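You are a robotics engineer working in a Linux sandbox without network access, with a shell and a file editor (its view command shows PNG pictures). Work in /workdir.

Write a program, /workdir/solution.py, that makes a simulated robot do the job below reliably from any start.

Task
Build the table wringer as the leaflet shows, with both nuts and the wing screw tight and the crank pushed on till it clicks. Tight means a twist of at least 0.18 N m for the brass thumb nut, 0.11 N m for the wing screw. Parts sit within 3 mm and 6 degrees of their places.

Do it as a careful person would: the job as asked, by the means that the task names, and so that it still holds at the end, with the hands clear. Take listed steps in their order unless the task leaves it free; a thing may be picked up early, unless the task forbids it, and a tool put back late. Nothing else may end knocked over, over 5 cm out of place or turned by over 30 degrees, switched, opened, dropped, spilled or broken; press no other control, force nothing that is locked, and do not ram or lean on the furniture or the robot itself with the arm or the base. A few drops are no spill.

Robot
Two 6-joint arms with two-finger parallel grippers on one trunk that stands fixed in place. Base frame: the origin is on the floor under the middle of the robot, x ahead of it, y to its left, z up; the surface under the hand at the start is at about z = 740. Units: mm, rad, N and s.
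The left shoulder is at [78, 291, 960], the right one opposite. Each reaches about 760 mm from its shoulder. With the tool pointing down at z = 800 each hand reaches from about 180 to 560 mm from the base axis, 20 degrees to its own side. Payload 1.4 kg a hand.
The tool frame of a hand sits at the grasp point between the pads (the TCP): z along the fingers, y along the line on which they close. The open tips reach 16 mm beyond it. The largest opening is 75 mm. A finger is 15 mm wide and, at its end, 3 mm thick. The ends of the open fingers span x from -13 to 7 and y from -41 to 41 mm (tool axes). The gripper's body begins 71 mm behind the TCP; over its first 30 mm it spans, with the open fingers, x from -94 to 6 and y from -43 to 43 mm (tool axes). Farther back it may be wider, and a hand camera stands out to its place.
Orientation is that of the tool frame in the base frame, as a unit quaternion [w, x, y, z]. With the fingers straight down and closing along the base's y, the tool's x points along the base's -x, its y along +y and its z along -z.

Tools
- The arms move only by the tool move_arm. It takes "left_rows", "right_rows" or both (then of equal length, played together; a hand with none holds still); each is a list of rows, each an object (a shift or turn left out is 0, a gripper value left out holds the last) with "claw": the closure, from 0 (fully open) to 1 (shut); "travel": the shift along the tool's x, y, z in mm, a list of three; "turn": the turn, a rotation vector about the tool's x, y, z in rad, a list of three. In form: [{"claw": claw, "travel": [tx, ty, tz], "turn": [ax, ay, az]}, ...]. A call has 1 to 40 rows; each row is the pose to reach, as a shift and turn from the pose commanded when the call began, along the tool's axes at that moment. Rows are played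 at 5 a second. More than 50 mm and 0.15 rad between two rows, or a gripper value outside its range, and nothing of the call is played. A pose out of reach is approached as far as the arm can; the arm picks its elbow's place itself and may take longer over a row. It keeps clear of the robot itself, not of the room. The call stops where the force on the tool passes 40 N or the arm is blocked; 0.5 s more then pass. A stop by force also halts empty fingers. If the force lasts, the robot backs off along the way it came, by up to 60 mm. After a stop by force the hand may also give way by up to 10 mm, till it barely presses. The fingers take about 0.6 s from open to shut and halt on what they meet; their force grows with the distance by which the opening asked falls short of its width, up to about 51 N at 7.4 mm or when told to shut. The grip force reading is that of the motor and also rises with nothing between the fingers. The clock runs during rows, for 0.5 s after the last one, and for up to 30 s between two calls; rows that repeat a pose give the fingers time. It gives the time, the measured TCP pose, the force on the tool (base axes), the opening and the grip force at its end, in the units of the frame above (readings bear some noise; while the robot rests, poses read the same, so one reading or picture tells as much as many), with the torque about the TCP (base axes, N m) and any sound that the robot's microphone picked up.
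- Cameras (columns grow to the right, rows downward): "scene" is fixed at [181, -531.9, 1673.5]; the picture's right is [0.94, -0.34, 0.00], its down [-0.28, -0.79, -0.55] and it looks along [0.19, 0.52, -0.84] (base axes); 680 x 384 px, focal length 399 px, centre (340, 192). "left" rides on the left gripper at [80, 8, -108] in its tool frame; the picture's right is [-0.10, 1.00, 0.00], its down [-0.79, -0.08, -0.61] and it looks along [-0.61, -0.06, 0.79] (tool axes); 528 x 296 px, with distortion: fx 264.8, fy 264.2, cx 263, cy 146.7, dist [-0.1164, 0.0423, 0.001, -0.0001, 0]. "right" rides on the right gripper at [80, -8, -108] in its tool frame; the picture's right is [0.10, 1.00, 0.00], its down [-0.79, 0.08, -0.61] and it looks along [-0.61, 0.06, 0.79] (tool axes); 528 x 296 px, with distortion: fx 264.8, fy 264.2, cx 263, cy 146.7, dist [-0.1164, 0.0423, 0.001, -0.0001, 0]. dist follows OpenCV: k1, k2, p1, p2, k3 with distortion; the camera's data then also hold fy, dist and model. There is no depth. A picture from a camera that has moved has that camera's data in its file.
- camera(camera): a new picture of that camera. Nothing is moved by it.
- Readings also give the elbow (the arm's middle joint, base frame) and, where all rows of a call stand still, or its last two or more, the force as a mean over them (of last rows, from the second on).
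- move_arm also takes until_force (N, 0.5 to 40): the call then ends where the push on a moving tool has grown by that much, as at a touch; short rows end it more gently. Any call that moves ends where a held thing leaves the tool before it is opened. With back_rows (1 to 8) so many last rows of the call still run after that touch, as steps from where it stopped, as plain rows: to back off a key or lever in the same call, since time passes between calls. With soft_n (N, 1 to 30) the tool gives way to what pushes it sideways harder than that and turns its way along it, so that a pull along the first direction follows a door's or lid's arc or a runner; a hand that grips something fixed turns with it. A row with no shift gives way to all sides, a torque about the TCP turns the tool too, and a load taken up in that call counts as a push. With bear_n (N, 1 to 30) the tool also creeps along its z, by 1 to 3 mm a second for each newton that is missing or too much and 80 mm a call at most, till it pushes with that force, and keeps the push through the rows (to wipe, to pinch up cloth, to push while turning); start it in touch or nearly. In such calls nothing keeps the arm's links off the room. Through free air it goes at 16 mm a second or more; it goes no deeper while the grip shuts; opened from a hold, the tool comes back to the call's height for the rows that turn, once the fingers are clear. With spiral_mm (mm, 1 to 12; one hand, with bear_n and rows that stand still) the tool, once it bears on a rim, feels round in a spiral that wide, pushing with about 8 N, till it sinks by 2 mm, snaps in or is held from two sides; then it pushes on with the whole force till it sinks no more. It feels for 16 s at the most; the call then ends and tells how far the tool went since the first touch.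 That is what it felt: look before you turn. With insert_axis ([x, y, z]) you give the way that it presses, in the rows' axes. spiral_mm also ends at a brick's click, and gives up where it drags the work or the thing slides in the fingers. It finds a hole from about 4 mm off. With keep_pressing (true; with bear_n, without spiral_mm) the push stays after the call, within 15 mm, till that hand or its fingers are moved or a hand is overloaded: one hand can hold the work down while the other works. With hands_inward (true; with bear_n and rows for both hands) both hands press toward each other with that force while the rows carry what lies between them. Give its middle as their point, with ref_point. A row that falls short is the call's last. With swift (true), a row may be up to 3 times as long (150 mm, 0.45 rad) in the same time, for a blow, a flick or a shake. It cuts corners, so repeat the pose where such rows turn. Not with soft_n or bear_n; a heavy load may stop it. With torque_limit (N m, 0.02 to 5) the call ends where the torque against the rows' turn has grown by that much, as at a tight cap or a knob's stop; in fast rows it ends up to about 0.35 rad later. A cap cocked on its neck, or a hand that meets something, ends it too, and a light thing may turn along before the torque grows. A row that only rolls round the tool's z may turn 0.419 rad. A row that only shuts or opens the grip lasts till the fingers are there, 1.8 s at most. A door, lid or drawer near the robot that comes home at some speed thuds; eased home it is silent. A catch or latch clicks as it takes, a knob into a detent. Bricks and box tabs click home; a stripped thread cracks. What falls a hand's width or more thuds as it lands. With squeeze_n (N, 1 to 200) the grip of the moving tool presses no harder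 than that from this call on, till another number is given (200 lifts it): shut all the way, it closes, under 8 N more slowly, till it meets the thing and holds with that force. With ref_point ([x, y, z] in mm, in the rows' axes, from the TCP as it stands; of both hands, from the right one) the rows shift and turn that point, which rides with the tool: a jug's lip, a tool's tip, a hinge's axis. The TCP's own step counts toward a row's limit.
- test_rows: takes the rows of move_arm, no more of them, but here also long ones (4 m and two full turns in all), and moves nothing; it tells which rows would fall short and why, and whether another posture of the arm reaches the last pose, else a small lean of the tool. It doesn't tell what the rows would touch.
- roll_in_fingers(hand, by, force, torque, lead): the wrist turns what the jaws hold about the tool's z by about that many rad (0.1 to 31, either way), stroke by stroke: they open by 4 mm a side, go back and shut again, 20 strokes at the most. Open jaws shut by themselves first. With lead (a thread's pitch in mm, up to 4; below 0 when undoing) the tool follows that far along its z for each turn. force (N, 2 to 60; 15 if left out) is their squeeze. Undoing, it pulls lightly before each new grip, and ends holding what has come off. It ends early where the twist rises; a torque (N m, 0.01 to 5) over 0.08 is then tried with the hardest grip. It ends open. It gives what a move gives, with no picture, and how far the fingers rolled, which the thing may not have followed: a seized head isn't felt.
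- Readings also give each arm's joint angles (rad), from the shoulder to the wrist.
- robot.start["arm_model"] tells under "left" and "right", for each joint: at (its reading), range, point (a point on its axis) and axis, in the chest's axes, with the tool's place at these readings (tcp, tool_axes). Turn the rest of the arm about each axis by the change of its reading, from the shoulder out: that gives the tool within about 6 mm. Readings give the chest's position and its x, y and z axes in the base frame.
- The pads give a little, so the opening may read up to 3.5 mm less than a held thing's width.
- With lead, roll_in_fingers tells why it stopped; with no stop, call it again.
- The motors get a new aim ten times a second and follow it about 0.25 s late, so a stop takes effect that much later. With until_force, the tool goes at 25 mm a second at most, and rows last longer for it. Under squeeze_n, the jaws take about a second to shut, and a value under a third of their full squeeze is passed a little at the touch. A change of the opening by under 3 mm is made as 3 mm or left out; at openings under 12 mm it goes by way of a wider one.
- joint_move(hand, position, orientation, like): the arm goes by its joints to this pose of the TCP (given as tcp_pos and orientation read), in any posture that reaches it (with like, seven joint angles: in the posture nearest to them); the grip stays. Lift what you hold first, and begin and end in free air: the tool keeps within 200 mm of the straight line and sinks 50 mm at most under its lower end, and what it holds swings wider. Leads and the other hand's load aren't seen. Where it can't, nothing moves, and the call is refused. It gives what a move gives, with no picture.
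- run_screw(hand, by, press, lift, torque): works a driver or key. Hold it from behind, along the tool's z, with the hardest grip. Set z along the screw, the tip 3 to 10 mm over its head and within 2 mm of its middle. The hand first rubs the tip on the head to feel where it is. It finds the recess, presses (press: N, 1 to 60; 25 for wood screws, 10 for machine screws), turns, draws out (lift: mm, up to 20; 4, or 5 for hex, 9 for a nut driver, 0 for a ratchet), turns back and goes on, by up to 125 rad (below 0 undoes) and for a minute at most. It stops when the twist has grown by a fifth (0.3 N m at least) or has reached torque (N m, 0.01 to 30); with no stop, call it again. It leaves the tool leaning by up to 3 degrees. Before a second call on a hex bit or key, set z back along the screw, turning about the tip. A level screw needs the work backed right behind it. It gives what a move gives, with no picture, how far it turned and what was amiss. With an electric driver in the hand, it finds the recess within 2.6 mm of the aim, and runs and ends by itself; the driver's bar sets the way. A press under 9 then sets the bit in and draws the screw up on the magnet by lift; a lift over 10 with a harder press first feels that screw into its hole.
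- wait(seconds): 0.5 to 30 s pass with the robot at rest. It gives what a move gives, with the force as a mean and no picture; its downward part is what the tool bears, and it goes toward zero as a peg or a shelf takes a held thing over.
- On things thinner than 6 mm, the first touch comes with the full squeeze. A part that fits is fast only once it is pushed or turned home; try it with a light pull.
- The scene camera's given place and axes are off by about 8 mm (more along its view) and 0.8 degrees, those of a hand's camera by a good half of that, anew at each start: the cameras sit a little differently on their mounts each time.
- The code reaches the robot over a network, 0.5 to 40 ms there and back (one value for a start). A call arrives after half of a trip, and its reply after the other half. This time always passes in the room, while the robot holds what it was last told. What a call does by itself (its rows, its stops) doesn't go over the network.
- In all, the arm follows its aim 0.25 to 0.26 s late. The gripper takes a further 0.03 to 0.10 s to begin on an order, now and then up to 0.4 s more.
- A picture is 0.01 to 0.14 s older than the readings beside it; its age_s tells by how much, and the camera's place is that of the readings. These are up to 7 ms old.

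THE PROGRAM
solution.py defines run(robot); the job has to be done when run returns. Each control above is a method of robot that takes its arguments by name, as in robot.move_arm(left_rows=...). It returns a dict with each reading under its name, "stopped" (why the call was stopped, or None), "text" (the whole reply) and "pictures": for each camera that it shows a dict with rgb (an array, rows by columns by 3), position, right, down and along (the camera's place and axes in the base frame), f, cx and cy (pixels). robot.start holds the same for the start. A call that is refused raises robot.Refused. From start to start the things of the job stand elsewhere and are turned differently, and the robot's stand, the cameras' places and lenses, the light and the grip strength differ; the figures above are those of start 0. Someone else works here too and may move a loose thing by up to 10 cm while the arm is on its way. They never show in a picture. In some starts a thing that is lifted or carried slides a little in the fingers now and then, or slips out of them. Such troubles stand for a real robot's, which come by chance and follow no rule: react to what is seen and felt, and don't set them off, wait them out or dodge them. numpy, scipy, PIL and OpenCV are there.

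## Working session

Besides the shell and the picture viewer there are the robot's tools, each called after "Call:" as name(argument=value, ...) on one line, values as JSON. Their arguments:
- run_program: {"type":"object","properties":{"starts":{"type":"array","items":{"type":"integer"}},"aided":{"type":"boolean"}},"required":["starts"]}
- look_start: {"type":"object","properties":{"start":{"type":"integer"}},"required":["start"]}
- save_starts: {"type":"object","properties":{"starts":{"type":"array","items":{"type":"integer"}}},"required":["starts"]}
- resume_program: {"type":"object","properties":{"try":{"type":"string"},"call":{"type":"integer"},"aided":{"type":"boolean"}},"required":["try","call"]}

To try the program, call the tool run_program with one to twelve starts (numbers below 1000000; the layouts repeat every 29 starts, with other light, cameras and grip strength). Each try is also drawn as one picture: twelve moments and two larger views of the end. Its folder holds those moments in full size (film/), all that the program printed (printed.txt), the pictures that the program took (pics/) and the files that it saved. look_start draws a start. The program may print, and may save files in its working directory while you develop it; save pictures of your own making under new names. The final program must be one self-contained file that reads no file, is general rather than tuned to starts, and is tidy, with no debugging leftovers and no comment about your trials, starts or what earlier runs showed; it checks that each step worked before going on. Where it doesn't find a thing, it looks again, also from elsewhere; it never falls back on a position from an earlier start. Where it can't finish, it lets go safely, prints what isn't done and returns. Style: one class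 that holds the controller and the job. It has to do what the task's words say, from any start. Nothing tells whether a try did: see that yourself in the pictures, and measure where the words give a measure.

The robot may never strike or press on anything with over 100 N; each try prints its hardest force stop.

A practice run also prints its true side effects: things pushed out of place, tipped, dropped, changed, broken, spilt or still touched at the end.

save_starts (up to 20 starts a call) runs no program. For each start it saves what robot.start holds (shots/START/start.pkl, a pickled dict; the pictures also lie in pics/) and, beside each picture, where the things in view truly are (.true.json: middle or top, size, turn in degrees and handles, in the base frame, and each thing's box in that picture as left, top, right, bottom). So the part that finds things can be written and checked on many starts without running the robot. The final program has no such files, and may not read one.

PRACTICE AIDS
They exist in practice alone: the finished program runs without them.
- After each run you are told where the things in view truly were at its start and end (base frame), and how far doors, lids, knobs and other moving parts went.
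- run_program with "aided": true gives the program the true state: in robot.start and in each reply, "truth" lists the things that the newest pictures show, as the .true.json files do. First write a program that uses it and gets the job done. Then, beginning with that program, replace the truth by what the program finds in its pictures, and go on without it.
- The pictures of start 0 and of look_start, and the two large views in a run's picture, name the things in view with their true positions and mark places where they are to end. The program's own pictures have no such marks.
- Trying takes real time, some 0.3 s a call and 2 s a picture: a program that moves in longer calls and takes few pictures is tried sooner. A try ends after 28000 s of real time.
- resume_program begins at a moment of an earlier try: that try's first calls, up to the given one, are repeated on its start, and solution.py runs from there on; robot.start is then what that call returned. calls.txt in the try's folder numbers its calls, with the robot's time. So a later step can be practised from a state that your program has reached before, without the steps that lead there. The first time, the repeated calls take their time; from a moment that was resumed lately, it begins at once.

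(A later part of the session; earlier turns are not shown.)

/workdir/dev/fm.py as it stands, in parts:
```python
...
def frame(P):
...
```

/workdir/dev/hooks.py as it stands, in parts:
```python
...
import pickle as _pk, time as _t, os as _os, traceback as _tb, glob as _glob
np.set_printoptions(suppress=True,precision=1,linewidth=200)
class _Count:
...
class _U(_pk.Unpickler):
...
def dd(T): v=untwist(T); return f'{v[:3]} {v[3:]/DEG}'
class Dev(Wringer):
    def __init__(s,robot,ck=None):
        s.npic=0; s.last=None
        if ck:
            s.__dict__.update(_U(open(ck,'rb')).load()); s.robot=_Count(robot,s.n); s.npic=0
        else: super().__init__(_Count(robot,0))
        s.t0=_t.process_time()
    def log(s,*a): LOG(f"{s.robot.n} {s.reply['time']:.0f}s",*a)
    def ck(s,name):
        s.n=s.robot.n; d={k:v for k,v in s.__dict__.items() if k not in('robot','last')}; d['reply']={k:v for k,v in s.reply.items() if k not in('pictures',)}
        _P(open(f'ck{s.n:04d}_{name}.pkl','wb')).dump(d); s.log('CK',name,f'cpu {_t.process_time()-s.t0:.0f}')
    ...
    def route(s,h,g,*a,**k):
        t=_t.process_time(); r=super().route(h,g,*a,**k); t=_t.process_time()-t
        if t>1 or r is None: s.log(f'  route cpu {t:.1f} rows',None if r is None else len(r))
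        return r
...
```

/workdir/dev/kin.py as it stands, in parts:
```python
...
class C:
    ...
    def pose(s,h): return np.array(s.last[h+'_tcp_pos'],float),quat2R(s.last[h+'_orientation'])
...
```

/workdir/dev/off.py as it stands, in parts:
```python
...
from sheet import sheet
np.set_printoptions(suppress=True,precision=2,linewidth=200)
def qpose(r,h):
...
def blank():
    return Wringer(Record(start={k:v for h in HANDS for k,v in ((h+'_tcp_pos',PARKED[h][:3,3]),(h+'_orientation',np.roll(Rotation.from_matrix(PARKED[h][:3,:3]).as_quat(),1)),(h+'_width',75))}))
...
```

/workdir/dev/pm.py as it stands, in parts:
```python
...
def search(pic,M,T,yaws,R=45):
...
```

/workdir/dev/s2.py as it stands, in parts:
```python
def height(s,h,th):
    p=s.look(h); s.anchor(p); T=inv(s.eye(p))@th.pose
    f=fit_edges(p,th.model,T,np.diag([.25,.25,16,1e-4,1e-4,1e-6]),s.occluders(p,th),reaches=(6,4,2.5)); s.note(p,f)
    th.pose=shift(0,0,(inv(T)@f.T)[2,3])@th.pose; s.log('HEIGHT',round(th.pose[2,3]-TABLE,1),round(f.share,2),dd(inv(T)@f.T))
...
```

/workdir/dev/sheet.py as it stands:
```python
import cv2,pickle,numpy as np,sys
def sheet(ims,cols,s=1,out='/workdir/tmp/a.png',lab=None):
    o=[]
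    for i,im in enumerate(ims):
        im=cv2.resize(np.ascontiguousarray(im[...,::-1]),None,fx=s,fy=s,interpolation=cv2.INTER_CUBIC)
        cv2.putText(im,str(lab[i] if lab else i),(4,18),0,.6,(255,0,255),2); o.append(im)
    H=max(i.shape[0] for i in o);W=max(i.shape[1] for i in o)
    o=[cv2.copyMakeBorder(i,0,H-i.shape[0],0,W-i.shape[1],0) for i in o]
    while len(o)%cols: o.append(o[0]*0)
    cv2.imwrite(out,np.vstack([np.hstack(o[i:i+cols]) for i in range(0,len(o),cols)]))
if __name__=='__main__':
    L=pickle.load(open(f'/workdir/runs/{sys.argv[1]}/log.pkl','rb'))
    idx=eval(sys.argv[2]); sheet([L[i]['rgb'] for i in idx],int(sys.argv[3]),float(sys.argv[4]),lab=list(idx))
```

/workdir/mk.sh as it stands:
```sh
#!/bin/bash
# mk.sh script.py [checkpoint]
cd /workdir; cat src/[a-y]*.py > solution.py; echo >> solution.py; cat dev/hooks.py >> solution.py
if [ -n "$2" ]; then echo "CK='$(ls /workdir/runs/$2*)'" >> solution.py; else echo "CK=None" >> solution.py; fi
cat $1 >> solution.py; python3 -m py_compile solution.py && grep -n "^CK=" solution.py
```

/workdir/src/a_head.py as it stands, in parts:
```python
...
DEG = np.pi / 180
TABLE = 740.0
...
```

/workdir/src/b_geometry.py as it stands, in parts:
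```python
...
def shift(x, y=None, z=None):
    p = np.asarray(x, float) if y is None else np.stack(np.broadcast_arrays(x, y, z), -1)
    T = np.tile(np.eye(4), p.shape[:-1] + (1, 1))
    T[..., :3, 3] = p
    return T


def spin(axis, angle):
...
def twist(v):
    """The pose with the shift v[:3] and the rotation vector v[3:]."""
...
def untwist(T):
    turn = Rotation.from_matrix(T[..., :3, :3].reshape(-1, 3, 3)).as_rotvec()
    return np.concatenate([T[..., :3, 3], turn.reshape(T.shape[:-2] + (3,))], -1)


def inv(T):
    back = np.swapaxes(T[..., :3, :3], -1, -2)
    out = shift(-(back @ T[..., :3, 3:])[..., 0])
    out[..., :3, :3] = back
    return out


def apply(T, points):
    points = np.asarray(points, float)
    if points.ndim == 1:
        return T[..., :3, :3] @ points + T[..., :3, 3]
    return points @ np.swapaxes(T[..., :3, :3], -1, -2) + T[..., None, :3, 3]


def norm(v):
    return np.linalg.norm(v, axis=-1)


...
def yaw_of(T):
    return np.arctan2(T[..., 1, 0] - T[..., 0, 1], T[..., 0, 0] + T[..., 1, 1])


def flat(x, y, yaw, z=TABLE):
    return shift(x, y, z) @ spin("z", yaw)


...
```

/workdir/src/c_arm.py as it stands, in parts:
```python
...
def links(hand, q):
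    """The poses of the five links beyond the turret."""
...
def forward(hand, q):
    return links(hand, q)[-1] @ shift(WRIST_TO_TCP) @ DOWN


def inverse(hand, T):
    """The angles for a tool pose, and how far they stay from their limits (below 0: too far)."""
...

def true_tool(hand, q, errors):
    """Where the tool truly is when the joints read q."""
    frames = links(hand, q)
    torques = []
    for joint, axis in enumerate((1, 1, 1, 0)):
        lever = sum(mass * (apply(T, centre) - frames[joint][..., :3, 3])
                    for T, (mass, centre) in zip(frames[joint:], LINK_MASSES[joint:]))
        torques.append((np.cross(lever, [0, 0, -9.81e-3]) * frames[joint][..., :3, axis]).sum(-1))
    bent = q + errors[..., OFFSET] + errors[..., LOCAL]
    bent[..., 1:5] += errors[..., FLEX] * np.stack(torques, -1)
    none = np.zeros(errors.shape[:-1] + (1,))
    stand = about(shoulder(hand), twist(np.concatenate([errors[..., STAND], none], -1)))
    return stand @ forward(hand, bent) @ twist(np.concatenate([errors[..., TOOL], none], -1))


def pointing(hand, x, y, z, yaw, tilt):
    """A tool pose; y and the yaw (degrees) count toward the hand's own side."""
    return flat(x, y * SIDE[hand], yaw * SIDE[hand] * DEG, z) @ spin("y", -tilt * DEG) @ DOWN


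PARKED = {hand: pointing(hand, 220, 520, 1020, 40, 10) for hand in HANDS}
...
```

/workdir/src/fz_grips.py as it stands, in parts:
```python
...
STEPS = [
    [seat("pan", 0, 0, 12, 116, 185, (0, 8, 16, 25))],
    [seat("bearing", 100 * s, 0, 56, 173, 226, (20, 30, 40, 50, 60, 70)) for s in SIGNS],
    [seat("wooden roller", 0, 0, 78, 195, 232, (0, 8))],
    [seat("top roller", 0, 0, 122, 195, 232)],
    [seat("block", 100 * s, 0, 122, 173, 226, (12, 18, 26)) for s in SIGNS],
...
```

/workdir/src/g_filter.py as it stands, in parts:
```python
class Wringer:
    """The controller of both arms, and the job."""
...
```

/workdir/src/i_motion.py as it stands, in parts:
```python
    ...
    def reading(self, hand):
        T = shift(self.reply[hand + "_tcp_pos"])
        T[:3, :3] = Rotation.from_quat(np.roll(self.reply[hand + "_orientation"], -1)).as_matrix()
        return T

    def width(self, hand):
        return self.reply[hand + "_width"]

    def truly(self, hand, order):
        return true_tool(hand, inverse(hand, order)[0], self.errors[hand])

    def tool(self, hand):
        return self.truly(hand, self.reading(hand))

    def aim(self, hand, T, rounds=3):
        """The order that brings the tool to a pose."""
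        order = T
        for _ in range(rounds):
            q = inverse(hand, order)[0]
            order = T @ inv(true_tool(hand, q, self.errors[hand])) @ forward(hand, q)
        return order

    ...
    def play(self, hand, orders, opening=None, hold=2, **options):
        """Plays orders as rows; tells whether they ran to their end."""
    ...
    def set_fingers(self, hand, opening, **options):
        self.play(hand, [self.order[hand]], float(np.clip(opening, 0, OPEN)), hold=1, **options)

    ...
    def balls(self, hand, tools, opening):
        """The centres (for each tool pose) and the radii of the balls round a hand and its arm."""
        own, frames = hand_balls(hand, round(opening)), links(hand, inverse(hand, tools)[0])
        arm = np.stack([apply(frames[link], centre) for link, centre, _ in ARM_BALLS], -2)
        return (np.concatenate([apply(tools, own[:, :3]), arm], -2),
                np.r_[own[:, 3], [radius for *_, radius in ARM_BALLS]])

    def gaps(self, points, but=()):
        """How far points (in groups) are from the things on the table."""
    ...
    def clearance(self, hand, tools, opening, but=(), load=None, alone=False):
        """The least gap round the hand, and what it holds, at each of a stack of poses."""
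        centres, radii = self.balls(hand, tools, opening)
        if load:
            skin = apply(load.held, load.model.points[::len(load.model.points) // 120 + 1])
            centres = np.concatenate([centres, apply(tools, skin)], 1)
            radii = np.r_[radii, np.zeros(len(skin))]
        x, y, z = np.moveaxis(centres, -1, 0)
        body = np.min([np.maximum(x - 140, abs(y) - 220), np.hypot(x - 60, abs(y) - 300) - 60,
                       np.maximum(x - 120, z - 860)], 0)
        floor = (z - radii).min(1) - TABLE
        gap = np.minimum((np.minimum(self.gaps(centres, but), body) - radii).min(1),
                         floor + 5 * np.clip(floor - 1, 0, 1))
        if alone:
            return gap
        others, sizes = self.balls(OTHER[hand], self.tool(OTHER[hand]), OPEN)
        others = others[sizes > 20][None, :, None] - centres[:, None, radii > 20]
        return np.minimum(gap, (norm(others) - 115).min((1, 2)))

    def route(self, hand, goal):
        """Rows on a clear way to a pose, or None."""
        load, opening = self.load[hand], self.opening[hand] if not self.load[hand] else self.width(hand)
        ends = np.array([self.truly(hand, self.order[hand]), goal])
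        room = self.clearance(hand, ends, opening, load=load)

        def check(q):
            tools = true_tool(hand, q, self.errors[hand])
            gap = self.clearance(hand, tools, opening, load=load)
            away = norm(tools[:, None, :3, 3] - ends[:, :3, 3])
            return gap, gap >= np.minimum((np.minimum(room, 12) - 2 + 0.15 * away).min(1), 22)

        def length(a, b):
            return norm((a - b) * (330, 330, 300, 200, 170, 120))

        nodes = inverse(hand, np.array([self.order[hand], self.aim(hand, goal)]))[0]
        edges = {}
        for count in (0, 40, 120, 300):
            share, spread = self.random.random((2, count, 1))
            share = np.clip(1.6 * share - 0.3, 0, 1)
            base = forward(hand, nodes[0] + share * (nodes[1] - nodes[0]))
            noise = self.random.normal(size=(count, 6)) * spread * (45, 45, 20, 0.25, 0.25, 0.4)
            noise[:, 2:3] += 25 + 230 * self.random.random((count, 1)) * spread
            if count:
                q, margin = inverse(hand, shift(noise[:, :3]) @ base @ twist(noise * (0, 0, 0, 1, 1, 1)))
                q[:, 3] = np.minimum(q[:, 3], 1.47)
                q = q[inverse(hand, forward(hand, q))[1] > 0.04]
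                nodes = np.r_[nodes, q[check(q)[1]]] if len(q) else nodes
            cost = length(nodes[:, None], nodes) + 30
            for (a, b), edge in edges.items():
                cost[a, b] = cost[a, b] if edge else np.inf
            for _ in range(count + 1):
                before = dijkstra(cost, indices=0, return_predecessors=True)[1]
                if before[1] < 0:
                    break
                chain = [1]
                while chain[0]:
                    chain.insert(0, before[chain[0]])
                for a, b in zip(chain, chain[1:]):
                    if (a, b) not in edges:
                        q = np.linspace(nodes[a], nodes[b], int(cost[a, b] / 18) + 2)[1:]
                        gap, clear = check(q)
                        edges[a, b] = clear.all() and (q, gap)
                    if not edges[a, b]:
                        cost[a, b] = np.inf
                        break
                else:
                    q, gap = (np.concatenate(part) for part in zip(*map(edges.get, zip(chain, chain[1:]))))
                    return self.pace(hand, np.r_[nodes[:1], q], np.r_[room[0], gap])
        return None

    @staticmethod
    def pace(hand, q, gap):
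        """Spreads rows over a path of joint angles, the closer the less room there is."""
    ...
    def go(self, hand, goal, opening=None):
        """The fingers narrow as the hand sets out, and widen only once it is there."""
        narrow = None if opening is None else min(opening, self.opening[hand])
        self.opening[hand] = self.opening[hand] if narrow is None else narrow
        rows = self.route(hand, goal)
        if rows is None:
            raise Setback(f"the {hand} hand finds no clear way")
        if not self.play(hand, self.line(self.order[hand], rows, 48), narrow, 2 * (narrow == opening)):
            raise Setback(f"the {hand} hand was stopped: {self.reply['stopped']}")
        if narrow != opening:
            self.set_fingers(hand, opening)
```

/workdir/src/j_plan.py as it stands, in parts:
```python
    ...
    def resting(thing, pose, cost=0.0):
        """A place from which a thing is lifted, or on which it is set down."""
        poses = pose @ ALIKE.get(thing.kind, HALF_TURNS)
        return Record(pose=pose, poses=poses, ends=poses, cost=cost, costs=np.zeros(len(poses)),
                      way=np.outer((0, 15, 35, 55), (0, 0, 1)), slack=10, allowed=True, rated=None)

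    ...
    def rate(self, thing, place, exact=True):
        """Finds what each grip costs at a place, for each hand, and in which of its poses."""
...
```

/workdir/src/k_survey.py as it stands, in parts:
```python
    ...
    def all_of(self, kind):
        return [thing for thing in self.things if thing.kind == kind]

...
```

```bash
cd /workdir/runs; cat 017*/log.txt | grep -v "meas.*frame"
```

```text
84 161s PLAN nut right cost 2.5 tilt 10 lean 0 at [ 0.3  0.  11. ] [ 521.4 -163.8  740. ] -> [280. -60. 740.] cpu 1.2
84 161s PLAN nut left cost 2.5 tilt 20 lean 0 at [ 0.7  0.  11.1] [280. -60. 740.] -> [439.5 144.1 941. ] cpu 1.2
89 176s   meas 89 nut share 0.90 n 81 sur 1  [-2.8 -0.1 -1.7] [-0.1  0.3  0. ]
92 180s   appr calls 2 miss [0.5 0.6 1.1] F [0.4, -0.5, 3.5]
95 183s   load 95 nut share 1.00 n 69 w 26.9 [-0.1 -0.  -0.4] [ 0.1  0.7 -0. ]
95 183s   route cpu 1.9 rows None
Traceback (most recent call last):
  File "solution.py", line 1741, in run
    try: script(s)
         ~~~~~~^^^
  File "solution.py", line 1753, in script
    for l in L[:-1]: s.pick(th,l); s.set_down(th,l)
                                   ~~~~~~~~~~^^^^^^
  File "solution.py", line 1634, in set_down
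    self.travel(hand, shift(place.way[-1]) @ target)
    ~~~~~~~~~~~^^^^^^^^^^^^^^^^^^^^^^^^^^^^^^^^^^^^^
  File "solution.py", line 1269, in travel
    self.go(hand, goal, opening)
    ~~~~~~~^^^^^^^^^^^^^^^^^^^^^
  File "solution.py", line 1277, in go
    raise Setback(f"the {hand} hand finds no clear way")
<run_path>.Setback: the right hand finds no clear way

95 183s CK crash cpu 3
```

```bash
cd /workdir/dev; cat >> off.py <<'E'
exec(open('/workdir/dev/hooks.py').read().split('class Dev')[0].replace('precision=1','precision=2'))
def loadck(pat):
    s=Wringer.__new__(Wringer); s.__dict__.update(_U(open(glob.glob('/workdir/runs/'+pat+'*')[0],'rb')).load()); return s
E
cat > t23.py <<'E'
from off import *
s=loadck('017_start21/ck0095'); h='right'; th=s.load[h]
P=s.resting(th,flat(280,-60,0)); th.hand=None; s.rate(th,P); th.hand=h
k=3; v=P.best[1,k]; print(P.rated,v)
g=shift(0,0,55)@P.poses[v]@inv(th.held); print(inverse(h,s.aim(h,g)),inverse(h,s.order[h]))
print(s.clearance(h,np.array([s.tool(h),g]),27,load=th),s.clearance(h,np.array([s.tool(h),g]),27,load=th,alone=True))
q=np.linspace(inverse(h,s.order[h])[0],inverse(h,s.aim(h,g))[0],20); print(s.clearance(h,true_tool(h,q,s.errors[h]),27,load=th))
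print(s.route(h,g) is None)
E
python3 t23.py
```

```text
[[ inf 0.1  0.02 0.   0.02 0.1  0.19 0.3 ]
 [0.22 0.1  0.02 0.   0.02 0.1  0.19 0.3 ]] 2
(array([ 0.84,  0.37,  2.06,  0.5 , -0.04, -0.29]), np.float64(0.8434219670072971)) (array([ 0.3 ,  0.93,  1.1 ,  0.9 , -0.04, -0.27]), np.float64(0.3145187478645888))
[26.   11.43] [26.   11.43]
[ 26.    26.    26.    26.    17.2    4.62  -5.38 -14.22 -18.53 -24.62 -29.03 -29.88 -30.15 -28.37 -14.67 -13.73 -15.1   -7.15   5.67  11.43]
True
```

```bash
cd /workdir; python3 - <<'E'
s=open('src/i_motion.py').read()
a=s.index('    def route('); b=s.index('    @staticmethod\n    def pace')
s=s[:a]+'''    def route(self, hand, goal):
        """Rows on a clear way to a pose, or None. Two trees of paths grow till they meet."""
        load = self.load[hand]
        opening = self.width(hand) if load else self.opening[hand]
        ends = np.array([self.truly(hand, self.order[hand]), goal])
        room = self.clearance(hand, ends, opening, load=load)
        start, end = inverse(hand, np.array([self.order[hand], self.aim(hand, goal)]))[0]

        def extend(a, b):
            q = np.linspace(a, b, int(joint_span(a, b) / 18) + 2)[1:]
            tools = true_tool(hand, q, self.errors[hand])
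            gap = self.clearance(hand, tools, opening, load=load)
            away = norm(tools[:, None, :3, 3] - ends[:, :3, 3])
            clear = gap >= np.minimum((np.minimum(room, 12) - 2 + 0.15 * away).min(1), 22)
            return Record(q=q[:np.argmin(np.r_[clear, False])], gap=gap, whole=clear.all())

        trees, path = ([[start]], [[end]]), [start, end] if extend(start, end).whole else None
        for turn, target in enumerate(self.postures(hand, start, end) if path is None else ()):
            for tree in trees[::1 - 2 * (turn % 2)]:
                chain = tree[np.argmin(joint_span(np.array([c[-1] for c in tree]), target))]
                grown = extend(chain[-1], target)
                if not len(grown.q):
                    break
                target = grown.q[-1 if grown.whole else len(grown.q) * 2 // 3]
                tree.append(chain + [target])
            else:
                if grown.whole:
                    path = trees[0][-1] + trees[1][-1][-2::-1]
                    break
        if path is None:
            return None
        for _ in range(24 * (len(path) > 2)):
            i, j = sorted(self.random.choice(len(path) - 1, 2, replace=False))
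            a, b = (path[k] + (path[k + 1] - path[k]) * self.random.random() for k in (i, j))
            if extend(a, b).whole:
                path = path[:i + 1] + [a, b] + path[j + 1:]
        q = np.concatenate([[start]] + [np.linspace(a, b, int(joint_span(a, b) / 12) + 2)[1:]
                                        for a, b in zip(path, path[1:])])
        return self.pace(hand, q, self.clearance(hand, true_tool(hand, q, self.errors[hand]),
                                                 opening, load=load))

    def postures(self, hand, start, end, count=500):
        """Random joint angles above the way between two postures, the first ones near to it."""
        share = np.clip(self.random.uniform(-0.4, 1.4, (count, 1)), 0, 1)
        spread = np.minimum(0.4 + np.arange(count) / 80, 1.6)[:, None]
        noise = self.random.normal(size=(count, 6)) * spread * (40, 40, 0, 0.2, 0.2, 0.35)
        noise[:, 2] = self.random.uniform(20, 260, count)
        q = inverse(hand, shift(noise[:, :3]) @ forward(hand, start + share * (end - start))
                    @ twist(noise * (0, 0, 0, 1, 1, 1)))[0]
        q[:, 3] = np.minimum(q[:, 3], 1.45)
        return q[inverse(hand, forward(hand, q))[1] > 0.05]

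'''+s[b:]
open('src/i_motion.py','w').write(s)
s=open('src/c_arm.py').read()
s=s.replace('''def true_tool(''','''def joint_span(a, b):
    """Roughly how far the hand goes between two postures."""
    return norm((a - b) * (330, 330, 300, 200, 170, 120))


def true_tool(''')
open('src/c_arm.py','w').write(s)
E
cd dev; cat >> t23.py <<'E'
for i in range(5):
    t=time.time(); r=s.route(h,g); print(len(r),round(time.time()-t,2),r[:,2,3].max().round(),r[:,0,3].min().round())
E
python3 t23.py | tail -6; cd ..; ./mk.sh dev/s2.py 016_start21/ck0084
```

```text
[[ inf 0.1  0.02 0.   0.02 0.1  0.19 0.3 ]
 [0.22 0.1  0.02 0.   0.02 0.1  0.19 0.3 ]] 2
(array([ 0.84,  0.37,  2.06,  0.5 , -0.04, -0.29]), np.float64(0.8434219670072971)) (array([ 0.3 ,  0.93,  1.1 ,  0.9 , -0.04, -0.27]), np.float64(0.3145187478645888))
[26.   11.43] [26.   11.43]
[ 26.    26.    26.    26.    17.2    4.62  -5.38 -14.22 -18.53 -24.62 -29.03 -29.88 -30.15 -28.37 -14.67 -13.73 -15.1   -7.15   5.67  11.43]
True
1750:CK='/workdir/runs/016_start21/ck0084_collar.pkl'Traceback (most recent call last):
  File "/workdir/dev/t23.py", line 10, in <module>
    t=time.time(); r=s.route(h,g); print(len(r),round(time.time()-t,2),r[:,2,3].max().round(),r[:,0,3].min().round())
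                                         ~~~^^^
TypeError: object of type 'NoneType' has no len()
```

Call:
resume_program(try="016_start21", call=84)

```text
start 21: the program ran to its end; ended at 195 s after 17 calls; force stops 0; side effects: none; picture: runs/018_start21/film.png
truly, at the start (base frame, mm): wringer frame middle [419.0, 57.0, 849.0], turned -91.0 degrees; drip pan middle [268.0, 479.0, 750.0], turned -177.0 degrees; bronze bearing middle [446.0, 225.0, 751.0], turned -62.0 degrees; pressure block middle [318.0, -142.0, 753.0], turned -71.0 degrees; bronze bearing middle [587.0, 146.0, 751.0], turned -21.0 degrees; pressure block middle [235.0, -387.0, 753.0], turned -5.0 degrees; wooden roller middle [421.0, 444.0, 770.0], turned -3.0 degrees; top roller middle [503.0, 449.0, 770.0], turned 177.0 degrees; leaf spring middle [294.0, 130.0, 750.0], turned -90.0 degrees; top beam middle [234.0, 245.0, 750.0], turned -95.0 degrees; steel collar middle [421.0, -321.0, 746.0], turned -27.0 degrees; feed board middle [420.0, -165.0, 746.0], turned -88.0 degrees; cloth guide middle [506.0, -299.0, 751.0], turned -73.0 degrees; steel collar middle [188.0, -5.0, 746.0], turned 85.0 degrees; feed board middle [547.0, -410.0, 746.0], turned -127.0 degrees; cloth guide middle [575.0, 2.0, 751.0], turned -126.0 degrees
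truly, at the end (base frame, mm): wringer frame middle [419.0, 57.0, 849.0], turned -91.0 degrees; drip pan middle [268.0, 479.0, 750.0], turned -177.0 degrees; bronze bearing middle [446.0, 225.0, 751.0], turned -62.0 degrees; pressure block middle [318.0, -142.0, 753.0], turned -71.0 degrees; bronze bearing middle [587.0, 146.0, 751.0], turned -21.0 degrees; pressure block middle [235.0, -387.0, 753.0], turned -5.0 degrees; wooden roller middle [421.0, 444.0, 770.0], turned -3.0 degrees; top roller middle [503.0, 449.0, 770.0], turned 177.0 degrees; leaf spring middle [294.0, 130.0, 750.0], turned -90.0 degrees; top beam middle [419.0, 51.0, 926.0], turned -91.0 degrees; steel collar middle [421.0, -321.0, 746.0], turned -27.0 degrees; feed board middle [420.0, -165.0, 746.0], turned -88.0 degrees; cloth guide middle [506.0, -299.0, 751.0], turned -73.0 degrees; steel collar middle [438.0, 151.0, 938.0], turned -10.0 degrees; feed board middle [547.0, -410.0, 746.0], turned -127.0 degrees; cloth guide middle [575.0, 2.0, 751.0], turned -126.0 degrees
ipt(s)
         ~~~~~~^^^
  File "solution.py", line 1760, in script
    l=L[-1]; h=l.hand; s.pick(th,l); s.ck('nutheld')
                       ~~~~~~^^^^^^
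  File "solution.py", line 1598, in pick
    self.travel(hand, self.backed(target(), 40), opening)
    ~~~~~~~~~~~^^^^^^^^^^^^^^^^^^^^^^^^^^^^^^^^^^^^^^^^^^
  File "solution.py", line 1274, in travel
    self.go(OTHER[hand], PARKED[OTHER[hand]])
    ~~~~~~~^^^^^^^^^^^^^^^^^^^^^^^^^^^^^^^^^^
  File "solution.py", line 1283, in go
    raise Setback(f"the {hand} hand finds no clear way")
<run_path>.Setback: the right hand finds no clear way
```

```bash
cd /workdir/runs; cat 018*/log.txt | grep -v "meas.*frame"
```

```text
84 161s PLAN nut right cost 2.5 tilt 10 lean 0 at [ 0.3  0.  11. ] [ 521.4 -163.8  740. ] -> [280. -60. 740.] cpu 1.2
84 161s PLAN nut left cost 2.5 tilt 20 lean 0 at [ 0.7  0.  11.1] [280. -60. 740.] -> [439.5 144.1 941. ] cpu 1.2
89 176s   meas 89 nut share 0.89 n 81 sur 2  [-2.8  0.5 -1.6] [-0.1  0.3  0. ]
91 179s   appr calls 1 miss [-0.  -0.   1.3] F [-1.4, -1.4, 2.7]
94 182s   load 94 nut share 1.00 n 70 w 26.9 [ 0.3 -0.  -0.3] [ 0.1  0.9 -0. ]
94 182s   route cpu 1.1 rows 25
96 189s   load 96 nut share 0.94 n 70 w 26.9 [ 0.4 -0.1 -0.3] [ 0.1  0.6 -0. ]
101 195s   meas 101 nut share 0.93 n 83 sur 1  [-0.2  1.1  1.3] [ 0.1 -0.1 -0. ]
101 195s   route cpu 2.0 rows None
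Traceback (most recent call last):
  File "solution.py", line 1747, in run
    try: script(s)
         ~~~~~~^^^
  File "solution.py", line 1760, in script
    l=L[-1]; h=l.hand; s.pick(th,l); s.ck('nutheld')
                       ~~~~~~^^^^^^
  File "solution.py", line 1598, in pick
    self.travel(hand, self.backed(target(), 40), opening)
    ~~~~~~~~~~~^^^^^^^^^^^^^^^^^^^^^^^^^^^^^^^^^^^^^^^^^^
  File "solution.py", line 1274, in travel
    self.go(OTHER[hand], PARKED[OTHER[hand]])
    ~~~~~~~^^^^^^^^^^^^^^^^^^^^^^^^^^^^^^^^^^
  File "solution.py", line 1283, in go
    raise Setback(f"the {hand} hand finds no clear way")
<run_path>.Setback: the right hand finds no clear way

101 195s CK crash cpu 5
```

```bash
cd /workdir; cat > dev/s3.py <<'E'
def script(s):
    h='left'
    for yaw in (0,-90,60):
      for z in (770,860,960):
        o=[]
        for y in (-60,0,80,160,240,300,400,480):
            xs=np.arange(330,90,-15); T=np.array([pointing(h,x,y,z,yaw,0) for x in xs]); m=inverse(h,T)[1]
            v=untwist(inv(s.order[h])@T); r=s.robot.test_rows(left_rows=[{'travel':a[:3].tolist(),'turn':a[3:].tolist()} for a in v])
            s.log(yaw,z,y,'ik ok',xs[m>0][[0,-1]] if (m>0).any() else None,r['text'][:330].replace('\n',' '))
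E
./mk.sh dev/s3.py
```

```text
1750:CK=None
```

Call:
run_program(starts=[21])

```text
start 21: the program ran to its end; ended at 1 s after 72 calls; force stops 0; side effects: none; picture: runs/019_start21/film.png
truly, at the start (base frame, mm): wringer frame middle [419.0, 57.0, 849.0], turned -91.0 degrees; drip pan middle [268.0, 479.0, 750.0], turned -177.0 degrees; bronze bearing middle [446.0, 225.0, 751.0], turned -62.0 degrees; pressure block middle [318.0, -142.0, 753.0], turned -71.0 degrees; bronze bearing middle [587.0, 146.0, 751.0], turned -21.0 degrees; pressure block middle [235.0, -387.0, 753.0], turned -5.0 degrees; wooden roller middle [421.0, 444.0, 770.0], turned -3.0 degrees; top roller middle [503.0, 449.0, 770.0], turned 177.0 degrees; leaf spring middle [294.0, 130.0, 750.0], turned -90.0 degrees; top beam middle [234.0, 245.0, 750.0], turned -95.0 degrees; steel collar middle [421.0, -321.0, 746.0], turned -27.0 degrees; feed board middle [420.0, -165.0, 746.0], turned -88.0 degrees; cloth guide middle [506.0, -299.0, 751.0], turned -73.0 degrees; steel collar middle [188.0, -5.0, 746.0], turned 85.0 degrees; feed board middle [547.0, -410.0, 746.0], turned -127.0 degrees; cloth guide middle [575.0, 2.0, 751.0], turned -126.0 degrees
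truly, at the end (base frame, mm): wringer frame middle [419.0, 57.0, 849.0], turned -91.0 degrees; drip pan middle [268.0, 479.0, 750.0], turned -177.0 degrees; bronze bearing middle [446.0, 225.0, 751.0], turned -62.0 degrees; pressure block middle [318.0, -142.0, 753.0], turned -71.0 degrees; bronze bearing middle [587.0, 146.0, 751.0], turned -21.0 degrees; pressure block middle [235.0, -387.0, 753.0], turned -5.0 degrees; wooden roller middle [421.0, 444.0, 770.0], turned -3.0 degrees; top roller middle [503.0, 449.0, 770.0], turned 177.0 degrees; leaf spring middle [294.0, 130.0, 750.0], turned -90.0 degrees; top beam middle [234.0, 245.0, 750.0], turned -95.0 degrees; steel collar middle [421.0, -321.0, 746.0], turned -27.0 degrees; feed board middle [420.0, -165.0, 746.0], turned -88.0 degrees; cloth guide middle [506.0, -299.0, 751.0], turned -73.0 degrees; steel collar middle [188.0, -5.0, 746.0], turned 85.0 degrees; feed board middle [547.0, -410.0, 746.0], turned -127.0 degrees; cloth guide middle [575.0, 2.0, 751.0], turned -126.0 degrees
```

```bash
cd /workdir/runs; cut -c1-260 019*/log.txt | awk 'NR<=10 || NR%4==0'
```

```text
1 0s 0 770 -60 ik ok [330 105] left hand would fall short: row 1, 2, 3, 4, 5, 6, 7, 8, 9, 10, 11, 12, 13, 14, 15, 16 (row 1: the arm would meet the other arm; short by 88.0 mm and 0.0 rad; no clear posture reaches the last pose from here)
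2 0s 0 770 0 ik ok [330 105] left hand would fall short: row 12, 13, 14, 15, 16 (row 12: the arm would meet the robot's body; short by 5.0 mm and 0.0 rad; no clear posture reaches the last pose from here)
3 0s 0 770 80 ik ok [330 105] left hand would fall short: row 12, 13, 14, 15, 16 (row 12: the arm would meet the robot's body; short by 5.0 mm and 0.0 rad; no clear posture reaches the last pose from here)
4 0s 0 770 160 ik ok [330 105] left hand would fall short: row 12, 13, 14, 15, 16 (row 12: the arm would meet the robot's body; short by 5.0 mm and 0.0 rad; no clear posture reaches the last pose from here)
5 0s 0 770 240 ik ok [330 135] left hand would fall short: row 11, 12, 13, 14, 15, 16 (row 11: the arm would meet the robot's body; short by 15.0 mm and 0.0 rad; no clear posture reaches the last pose from here)
6 0s 0 770 300 ik ok [330 150] left hand would fall short: row 10, 11, 12, 13, 14, 15, 16 (row 10: the arm would meet the robot's body; short by 11.0 mm and 0.0 rad; no clear posture reaches the last pose from here)
7 0s 0 770 400 ik ok [330 105] left hand would fall short: row 12, 13, 14, 15, 16 (row 12: the arm would meet the robot's body; short by 6.0 mm and 0.0 rad; no clear posture reaches the last pose from here)
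8 0s 0 770 480 ik ok [330 105] left hand would fall short: row 12, 13, 14, 15, 16 (row 12: the arm would meet the robot's body; short by 6.0 mm and 0.0 rad; no clear posture reaches the last pose from here; it does with the tool turned by [-0.524, 0.0, 0.0] ra
9 0s 0 860 -60 ik ok [330 105] left hand would fall short: row 1, 2, 3, 4, 5, 6, 7, 8, 9, 10, 11, 12, 13, 14, 15, 16 (row 1: the arm would meet the other arm; short by 89.0 mm and 0.0 rad; no clear posture reaches the last pose from here)
10 0s 0 860 0 ik ok [330 105] left hand would fall short: row 3, 4, 5, 6, 7, 8, 9, 10, 11, 12, 13, 14, 15, 16 (row 3: the arm would meet the other arm; short by 13.0 mm and 0.0 rad; no clear posture reaches the last pose from here)
12 0s 0 860 160 ik ok [330 105] left hand would fall short: row 12, 13, 14, 15, 16 (row 12: the arm would meet the robot's body; short by 6.0 mm and 0.0 rad; no clear posture reaches the last pose from here)
16 0s 0 860 480 ik ok [330 105] every row is in reach
20 0s 0 960 160 ik ok [330 105] every row is in reach
24 0s 0 960 480 ik ok [330 105] every row is in reach
28 0s -90 770 160 ik ok [330 105] left hand would fall short: row 9, 10, 11, 12, 13, 14, 15, 16 (row 9: the arm would meet the robot's body; short by 17.0 mm and 0.0 rad; no clear posture reaches the last pose from here)
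32 0s -90 770 480 ik ok [330 330] left hand would fall short: row 3, 4, 5, 6, 7, 8, 9, 10, 11, 12, 13, 14, 15, 16 (row 3: joint 6 at its end (1 is at the shoulder); short by 15.0 mm and 0.0 rad; no clear posture reaches the last pose from here)
36 0s -90 860 160 ik ok [330 105] left hand would fall short: row 10, 11, 12, 13, 14, 15, 16 (row 10: the arm would meet the robot's body; short by 12.0 mm and 0.0 rad; no clear posture reaches the last pose from here)
40 0s -90 860 480 ik ok [330 330] left hand would fall short: row 3, 4, 5, 6, 7, 8, 9, 10, 11, 12, 13, 14, 15, 16 (row 3: joint 6 at its end (1 is at the shoulder); short by 14.0 mm and 0.0 rad; no clear posture reaches the last pose from here)
44 0s -90 960 160 ik ok [330 105] every row is in reach
48 0s -90 960 480 ik ok [330 330] left hand would fall short: row 3, 4, 5, 6, 7, 8, 9, 10, 11, 12, 13, 14, 15, 16 (row 3: joint 6 at its end (1 is at the shoulder); short by 14.0 mm and 0.0 rad; no clear posture reaches the last pose from here)
52 0s 60 770 160 ik ok [330 135] left hand would fall short: row 9, 10, 11, 12, 13, 14, 15, 16 (row 9: the arm would meet the robot's body; short by 10.0 mm and 0.0 rad; no clear posture reaches the last pose from here)
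56 0s 60 770 480 ik ok [330 105] left hand would fall short: row 16 (row 16: the arm would meet the robot's body; short by 4.0 mm and 0.0 rad; no clear posture reaches the last pose from here; it does with the tool turned by [-0.14, -0.227, 0.0] rad about the 
60 0s 60 860 160 ik ok [330 105] left hand would fall short: row 10, 11, 12, 13, 14, 15, 16 (row 10: the arm would meet the robot's body; short by 8.0 mm and 0.0 rad; no clear posture reaches the last pose from here)
64 0s 60 860 480 ik ok [330 105] every row is in reach
68 0s 60 960 160 ik ok [330 105] every row is in reach
72 0s 60 960 480 ik ok [330 105] every row is in reach
```

```bash
cd /workdir/dev; cat > t24.py <<'E'
from off import *
import re
s=blank()
for l in open(glob.glob('/workdir/runs/019*/log.txt')[0]):
    w=l.split(); yaw,z,y=map(int,w[2:5]); m=re.search(r"row (\d+): the arm would meet the robot's body; short by ([\d.]+)",l)
    if m or 'every row' in l:
        x=330-15*(int(m[1])-1)+float(m[2]) if m else 105; c,r=s.balls('left',pointing('left',x,y,z,yaw,0),75); k=(c[:,0]-r).argmin()
        print(yaw,z,y,'x',x if m else 'free','minx',(c[k]-[r[k],0,0]).round(),end=' || ' if y<400 else '\n')
E
python3 t24.py
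```

```text
0 770 0 x 170.0 minx [ 62.   8. 887.] || 0 770 80 x 170.0 minx [ 62.  88. 887.] || 0 770 160 x 170.0 minx [ 62. 168. 887.] || 0 770 240 x 195.0 minx [ 87. 248. 887.] || 0 770 300 x 206.0 minx [ 98. 308. 887.] || 0 770 400 x 171.0 minx [ 63. 408. 887.]
0 770 480 x 171.0 minx [ 63. 488. 887.]
0 860 80 x 171.0 minx [ 63.  88. 977.] || 0 860 160 x 171.0 minx [ 63. 168. 977.] || 0 860 240 x 206.0 minx [  67.  286. 1238.] || 0 860 300 x 227.0 minx [  82.  300. 1239.] || 0 860 400 x 170.0 minx [  47.  316. 1236.]
0 860 480 x free minx [ -3. 488. 977.]
0 960 80 x free minx [  -3.   88. 1077.] || 0 960 160 x free minx [  -3.  168. 1077.] || 0 960 240 x 132.0 minx [ -41.  333. 1235.] || 0 960 300 x 147.0 minx [ -49.  300. 1236.] || 0 960 400 x free minx [ -23.  249. 1237.]
0 960 480 x free minx [  -3.  488. 1077.]
-90 770 80 x 227.0 minx [ 136.  121. 1189.] || -90 770 160 x 227.0 minx [ 135.  175. 1199.] || -90 770 240 x 227.0 minx [ 131.  232. 1204.] || -90 770 300 x 227.0 minx [ 126.  273. 1205.] || -90 770 400 x 227.0 minx [ 127.  335. 1205.]
-90 860 160 x 207.0 minx [  76.  233. 1240.] || -90 860 240 x 207.0 minx [  43.  285. 1235.] || -90 860 300 x 207.0 minx [  15.  302. 1228.] || -90 860 400 x 207.0 minx [  20.  299. 1229.]
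-90 960 160 x free minx [  20.  307. 1257.] || -90 960 240 x 147.0 minx [ -20.  351. 1238.] || -90 960 300 x 171.0 minx [ -56.  331. 1230.] || 60 770 0 x 220.0 minx [ 146.  122. 1188.] || 60 770 80 x 220.0 minx [ 146.  176. 1198.] || 60 770 160 x 220.0 minx [ 142.  233. 1203.] || 60 770 240 x 220.0 minx [ 138.  286. 1204.] || 60 770 300 x 220.0 minx [ 139.  324. 1204.] || 60 770 400 x 220.0 minx [ 144.  393. 1201.]
60 770 480 x 109.0 minx [ 38. 409. 887.]
60 860 0 x 203.0 minx [ 105.  169. 1235.] || 60 860 80 x 203.0 minx [  86.  229. 1240.] || 60 860 160 x 203.0 minx [  57.  278. 1237.] || 60 860 240 x 203.0 minx [  31.  299. 1232.] || 60 860 300 x 203.0 minx [  34.  303. 1233.] || 60 860 400 x 202.0 minx [  71.  341. 1240.]
60 860 480 x free minx [ 34. 409. 977.]
60 960 160 x free minx [ -22.  367. 1231.] || 60 960 240 x 156.0 minx [ -59.  315. 1230.] || 60 960 300 x 168.0 minx [ -41.  281. 1238.] || 60 960 400 x free minx [   2.  258. 1246.]
60 960 480 x free minx [  32.  332. 1265.]
```

```bash
cd /workdir; python3 - <<'E'
s=open('src/i_motion.py').read()
a=s.index('        body = np.min(['); b=s.index('        floor = (z')
s=s[:a]+'''        body = np.min([np.maximum(np.maximum(x - 163, z - 862), abs(y) - 490), np.hypot(x - 30, y) - 70,
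                       np.maximum(np.hypot(x - 60, abs(y) - 300) - 75, z - 1040)], 0)
        camera = apply(inv(links(hand, inverse(hand, tools)[0])[0]) @ tools, (87, 0, -117))
'''+s[b:]
s=s.replace('''        gap = np.minimum((np.minimum(self.gaps(centres, but), body) - radii).min(1),
                         floor + 5 * np.clip(floor - 1, 0, 1))
''','''        gap = np.min([(self.gaps(centres, but) - radii).min(1), 3 * (body - radii).min(1),
                      2 * (norm(camera[:, :2]) - 65), floor + 5 * np.clip(floor - 1, 0, 1)], 0)
''')
s=s.replace('def route(self, hand, goal):','def route(self, hand, goal, wanted):')
s=s.replace('+ 0.15 * away).min(1), 22)','+ 0.15 * away).min(1), wanted)')
s=s.replace('''        rows = self.route(hand, goal)
        if rows is None:
''','''        for wanted in (20, 12, 6):
            rows = self.route(hand, goal, wanted)
            if rows is not None:
                break
        else:
''')
s=s.replace('count=500):','count=300):')
open('src/i_motion.py','w').write(s)
E
cd dev; cat > t23.py <<'E'
from off import *
s=loadck('017_start21/ck0095'); h='right'; th=s.load[h]
P=s.resting(th,flat(280,-60,0)); g=shift(0,0,55)@P.poses[2]@inv(th.held)
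s2=loadck('018_start21/ck0101')
for s,g in ((s,g),(s2,PARKED[h])):
  for i in range(5):
    t=time.time(); r=s.route(h,g,20); print(None if r is None else (len(r),round(time.time()-t,2),r[:,2,3].max().round(),r[:,0,3].min().round()))
E
python3 t23.py;  cd ..; ./mk.sh dev/s2.py 016_start21/ck0084
```

```text
(22, 0.78, np.float64(1050.0), np.float64(255.0))
(21, 0.39, np.float64(1026.0), np.float64(245.0))
(18, 0.29, np.float64(1040.0), np.float64(276.0))
(19, 0.45, np.float64(1031.0), np.float64(276.0))
(17, 0.56, np.float64(938.0), np.float64(241.0))
(22, 0.24, np.float64(1023.0), np.float64(227.0))
(23, 0.17, np.float64(1023.0), np.float64(227.0))
(24, 0.33, np.float64(1023.0), np.float64(227.0))
(22, 0.28, np.float64(1023.0), np.float64(227.0))
(21, 0.36, np.float64(1023.0), np.float64(227.0))
1754:CK='/workdir/runs/016_start21/ck0084_collar.pkl'
```

Call:
resume_program(try="016_start21", call=84)

```text
start 21: the program ran to its end; ended at 359 s after 90 calls; force stops 0; side effects: mg nut0 is still touched; picture: runs/020_start21/film.png
truly, at the start (base frame, mm): wringer frame middle [419.0, 57.0, 849.0], turned -91.0 degrees; drip pan middle [268.0, 479.0, 750.0], turned -177.0 degrees; bronze bearing middle [446.0, 225.0, 751.0], turned -62.0 degrees; pressure block middle [318.0, -142.0, 753.0], turned -71.0 degrees; bronze bearing middle [587.0, 146.0, 751.0], turned -21.0 degrees; pressure block middle [235.0, -387.0, 753.0], turned -5.0 degrees; wooden roller middle [421.0, 444.0, 770.0], turned -3.0 degrees; top roller middle [503.0, 449.0, 770.0], turned 177.0 degrees; leaf spring middle [294.0, 130.0, 750.0], turned -90.0 degrees; top beam middle [234.0, 245.0, 750.0], turned -95.0 degrees; steel collar middle [421.0, -321.0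, 746.0], turned -27.0 degrees; feed board middle [420.0, -165.0, 746.0], turned -88.0 degrees; cloth guide middle [506.0, -299.0, 751.0], turned -73.0 degrees; steel collar middle [188.0, -5.0, 746.0], turned 85.0 degrees; feed board middle [547.0, -410.0, 746.0], turned -127.0 degrees; cloth guide middle [575.0, 2.0, 751.0], turned -126.0 degrees
truly, at the end (base frame, mm): wringer frame middle [419.0, 57.0, 849.0], turned -91.0 degrees; drip pan middle [268.0, 479.0, 750.0], turned -177.0 degrees; bronze bearing middle [446.0, 225.0, 751.0], turned -62.0 degrees; pressure block middle [318.0, -142.0, 753.0], turned -71.0 degrees; bronze bearing middle [587.0, 146.0, 751.0], turned -21.0 degrees; pressure block middle [235.0, -387.0, 753.0], turned -5.0 degrees; wooden roller middle [421.0, 444.0, 770.0], turned -3.0 degrees; top roller middle [503.0, 449.0, 770.0], turned 177.0 degrees; leaf spring middle [294.0, 130.0, 750.0], turned -90.0 degrees; top beam middle [419.0, 52.0, 926.0], turned -91.0 degrees; steel collar middle [421.0, -321.0, 746.0], turned -27.0 degrees; feed board middle [420.0, -165.0, 746.0], turned -88.0 degrees; cloth guide middle [506.0, -299.0, 751.0], turned -73.0 degrees; steel collar middle [437.0, 151.0, 938.0], turned -10.0 degrees; feed board middle [547.0, -410.0, 746.0], turned -127.0 degrees; cloth guide middle [575.0, 2.0, 751.0], turned -126.0 degrees
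```

```bash
cd /workdir/runs; cat 020*/log.txt | grep -v "meas.*frame"
```

```text
84 161s PLAN nut right cost 2.5 tilt 10 lean 0 at [ 0.3  0.  11. ] [ 521.4 -163.8  740. ] -> [ 220. -120.  740.] cpu 0.7
84 161s PLAN nut left cost 2.5 tilt 20 lean 0 at [ 0.7  0.  11.1] [ 220. -120.  740.] -> [439.5 144.1 941. ] cpu 0.7
89 175s   meas 89 nut share 0.90 n 81 sur 1  [-2.5  0.1 -1.9] [-0.1  0.3  0. ]
92 179s   appr calls 2 miss [0.5 0.2 1.1] F [0.3, 0.2, 3.1]
95 182s   load 95 nut share 1.00 n 71 w 26.9 [ 1.  -0.  -0.4] [0.  0.8 0. ]
97 187s   load 97 nut share 0.99 n 70 w 26.9 [ 1.  -0.  -0.4] [ 0.1  0.5 -0. ]
102 193s   meas 102 nut share 0.98 n 84 sur 0  [ 0.2 -1.   0.6] [ 0. -0.  0.]
106 206s   meas 106 nut share 0.87 n 86 sur 1  [ 0.3  0.6 -0.9] [0.1 0.  0. ]
109 210s   appr calls 2 miss [ 0.5 -0.  -0.3] F [0.6, 0.5, 1.5]
112 213s   load 112 nut share 1.00 n 67 w 26.2 [0.3 0.1 0.7] [-0.   1.8 -0. ]
112 213s CK nutheld cpu 2
112 213s arc 144.99999999999997 -5.000000000000007
115 220s   load 115 nut share 0.95 n 67 w 26.2 [0.2 0.  0.9] [-0.   1.2 -0. ]
116 221s   appr calls 1 miss [-0.7 -0.1  0.3] F [9.0, -4.5, 2.4]
117 224s gap 210.54074536518397 [8.4, -4.6, 6.5]
118 224s   load 118 nut share 0.96 n 67 w 26.2 [0.2 0.  1. ] [ 0.   1.2 -0. ]
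118 224s CK nuton cpu 2
120 230s stroke 210.0 [-8.6, 0.9, -5.6] [0.09, 0.34, 0.12] 25.8
124 239s HEIGHT 209.0 0.85 [ 0.2 -0.1 -1.5] [ 0.1  0.1 -0. ]
127 247s stroke 210.6 [-8.1, 2.5, 0.5] [0.02, 0.15, 0.08] 26.5
131 255s HEIGHT 207.9 0.88 [ 0.3 -0.  -1. ] [ 0.1  0.3 -0. ]
134 264s stroke 209.1 [-8.1, 2.0, -0.8] [0.06, 0.14, 0.09] 26.5
138 272s HEIGHT 207.7 0.83 [ 0.4  0.1 -0.2] [ 0.1  0.3 -0. ]
141 281s stroke 209.2 [-8.6, 1.5, 0.0] [0.06, 0.08, 0.07] 26.5
145 289s HEIGHT 206.9 0.79 [ 0.5  0.1 -0.8] [ 0.1  0.3 -0. ]
148 298s stroke 208.8 [-8.6, 1.6, -0.1] [0.02, 0.04, 0.1] 26.5
152 306s HEIGHT 206.3 0.78 [ 0.4  0.  -0.5] [ 0.1  0.3 -0. ]
155 315s stroke 207.8 [-9.9, 1.4, 0.4] [0.02, 0.0, 0.07] 26.5
159 323s HEIGHT 205.8 0.79 [ 0.4  0.  -0.5] [ 0.1  0.3 -0. ]
162 332s stroke 206.8 [-9.2, 1.1, 0.0] [0.08, 0.12, 0.12] 26.5
166 340s HEIGHT 205.5 0.85 [ 0.3  0.  -0.3] [0.  0.2 0. ]
169 348s stroke 207.6 [-4.6, 0.8, 0.8] [0.05, 0.11, 0.07] 26.5
173 356s HEIGHT 205.4 0.82 [ 0.5  0.1 -0.2] [0.  0.3 0. ]
174 359s CK strokes cpu 3
```

```bash
cd /workdir; cat > dev/s4.py <<'E'
exec(open('/workdir/dev/s2.py').read().split('def script')[0])
def script(s):
    spot=STEPS[8][1]; th=max(s.all_of('nut'),key=lambda t:t.pose[2,3]); h='left'; a0,a1=145*DEG,-5*DEG; held=th.held; z=th.pose[2,3]-TABLE-201
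    def at(a,z): return s.aim(h,s.frame.pose@shift(0,0,z)@spot.pose@spin('z',a)@inv(held))
    for k in range(17):
        o=''
        for a,b in ((a0,a0-.5),(a0-.5,(a0+a1)/2),((a0+a1)/2,a1)):
            s.play(h,at(np.linspace(a,b,int((a-b)/.14)+2)[1:],z-1),hold=0); o+=f" {s.reply[h+'_torque'][2]} {yaw_of(s.reading(h)@inv(s.order[h]))/DEG:.1f} |"
        s.log('stroke',k,o,s.reply[h+'_force'],s.reply[h+'_torque'],s.width(h),s.reply[h+'_grasp_force'])
        s.set_fingers(h,42,squeeze_n=200)
        s.play(h,at(np.linspace(a1,a0,11)[1:],z),hold=1,swift=True); s.log('   back',dd(inv(s.order[h])@s.reading(h)))
        if k%3==2: height(s,h,th); z=th.pose[2,3]-TABLE-201; s.ck('st')
        else: z=max(z-.5,0)
        s.set_fingers(h,0,squeeze_n=(10 if k<14 else 15 if k<16 else 20))
    s.ck('strokes')
E
./mk.sh dev/s4.py 020_start21/ck0174
```

```text
1754:CK='/workdir/runs/020_start21/ck0174_strokes.pkl'
```

Call:
resume_program(try="020_start21", call=174)

```text
start 21: the program ran to its end; ended at 568 s after 124 calls; force stops 0; side effects: mg nut0 is still touched; picture: runs/021_start21/film.png
truly, at the start (base frame, mm): wringer frame middle [419.0, 57.0, 849.0], turned -91.0 degrees; drip pan middle [268.0, 479.0, 750.0], turned -177.0 degrees; bronze bearing middle [446.0, 225.0, 751.0], turned -62.0 degrees; pressure block middle [318.0, -142.0, 753.0], turned -71.0 degrees; bronze bearing middle [587.0, 146.0, 751.0], turned -21.0 degrees; pressure block middle [235.0, -387.0, 753.0], turned -5.0 degrees; wooden roller middle [421.0, 444.0, 770.0], turned -3.0 degrees; top roller middle [503.0, 449.0, 770.0], turned 177.0 degrees; leaf spring middle [294.0, 130.0, 750.0], turned -90.0 degrees; top beam middle [234.0, 245.0,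 750.0], turned -95.0 degrees; steel collar middle [421.0, -321.0, 746.0], turned -27.0 degrees; feed board middle [420.0, -165.0, 746.0], turned -88.0 degrees; cloth guide middle [506.0, -299.0, 751.0], turned -73.0 degrees; steel collar middle [188.0, -5.0, 746.0], turned 85.0 degrees; feed board middle [547.0, -410.0, 746.0], turned -127.0 degrees; cloth guide middle [575.0, 2.0, 751.0], turned -126.0 degrees
truly, at the end (base frame, mm): wringer frame middle [419.0, 57.0, 849.0], turned -91.0 degrees; drip pan middle [268.0, 479.0, 750.0], turned -177.0 degrees; bronze bearing middle [446.0, 225.0, 751.0], turned -62.0 degrees; pressure block middle [318.0, -142.0, 753.0], turned -71.0 degrees; bronze bearing middle [587.0, 146.0, 751.0], turned -21.0 degrees; pressure block middle [235.0, -387.0, 753.0], turned -5.0 degrees; wooden roller middle [421.0, 444.0, 770.0], turned -3.0 degrees; top roller middle [503.0, 449.0, 770.0], turned 177.0 degrees; leaf spring middle [294.0, 130.0, 750.0], turned -90.0 degrees; top beam middle [419.0, 52.0, 926.0], turned -91.0 degrees; steel collar middle [421.0, -321.0, 746.0], turned -27.0 degrees; feed board middle [420.0, -165.0, 746.0], turned -88.0 degrees; cloth guide middle [506.0, -299.0, 751.0], turned -73.0 degrees; steel collar middle [437.0, 151.0, 938.0], turned -10.0 degrees; feed board middle [547.0, -410.0, 746.0], turned -127.0 degrees; cloth guide middle [575.0, 2.0, 751.0], turned -126.0 degrees
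```

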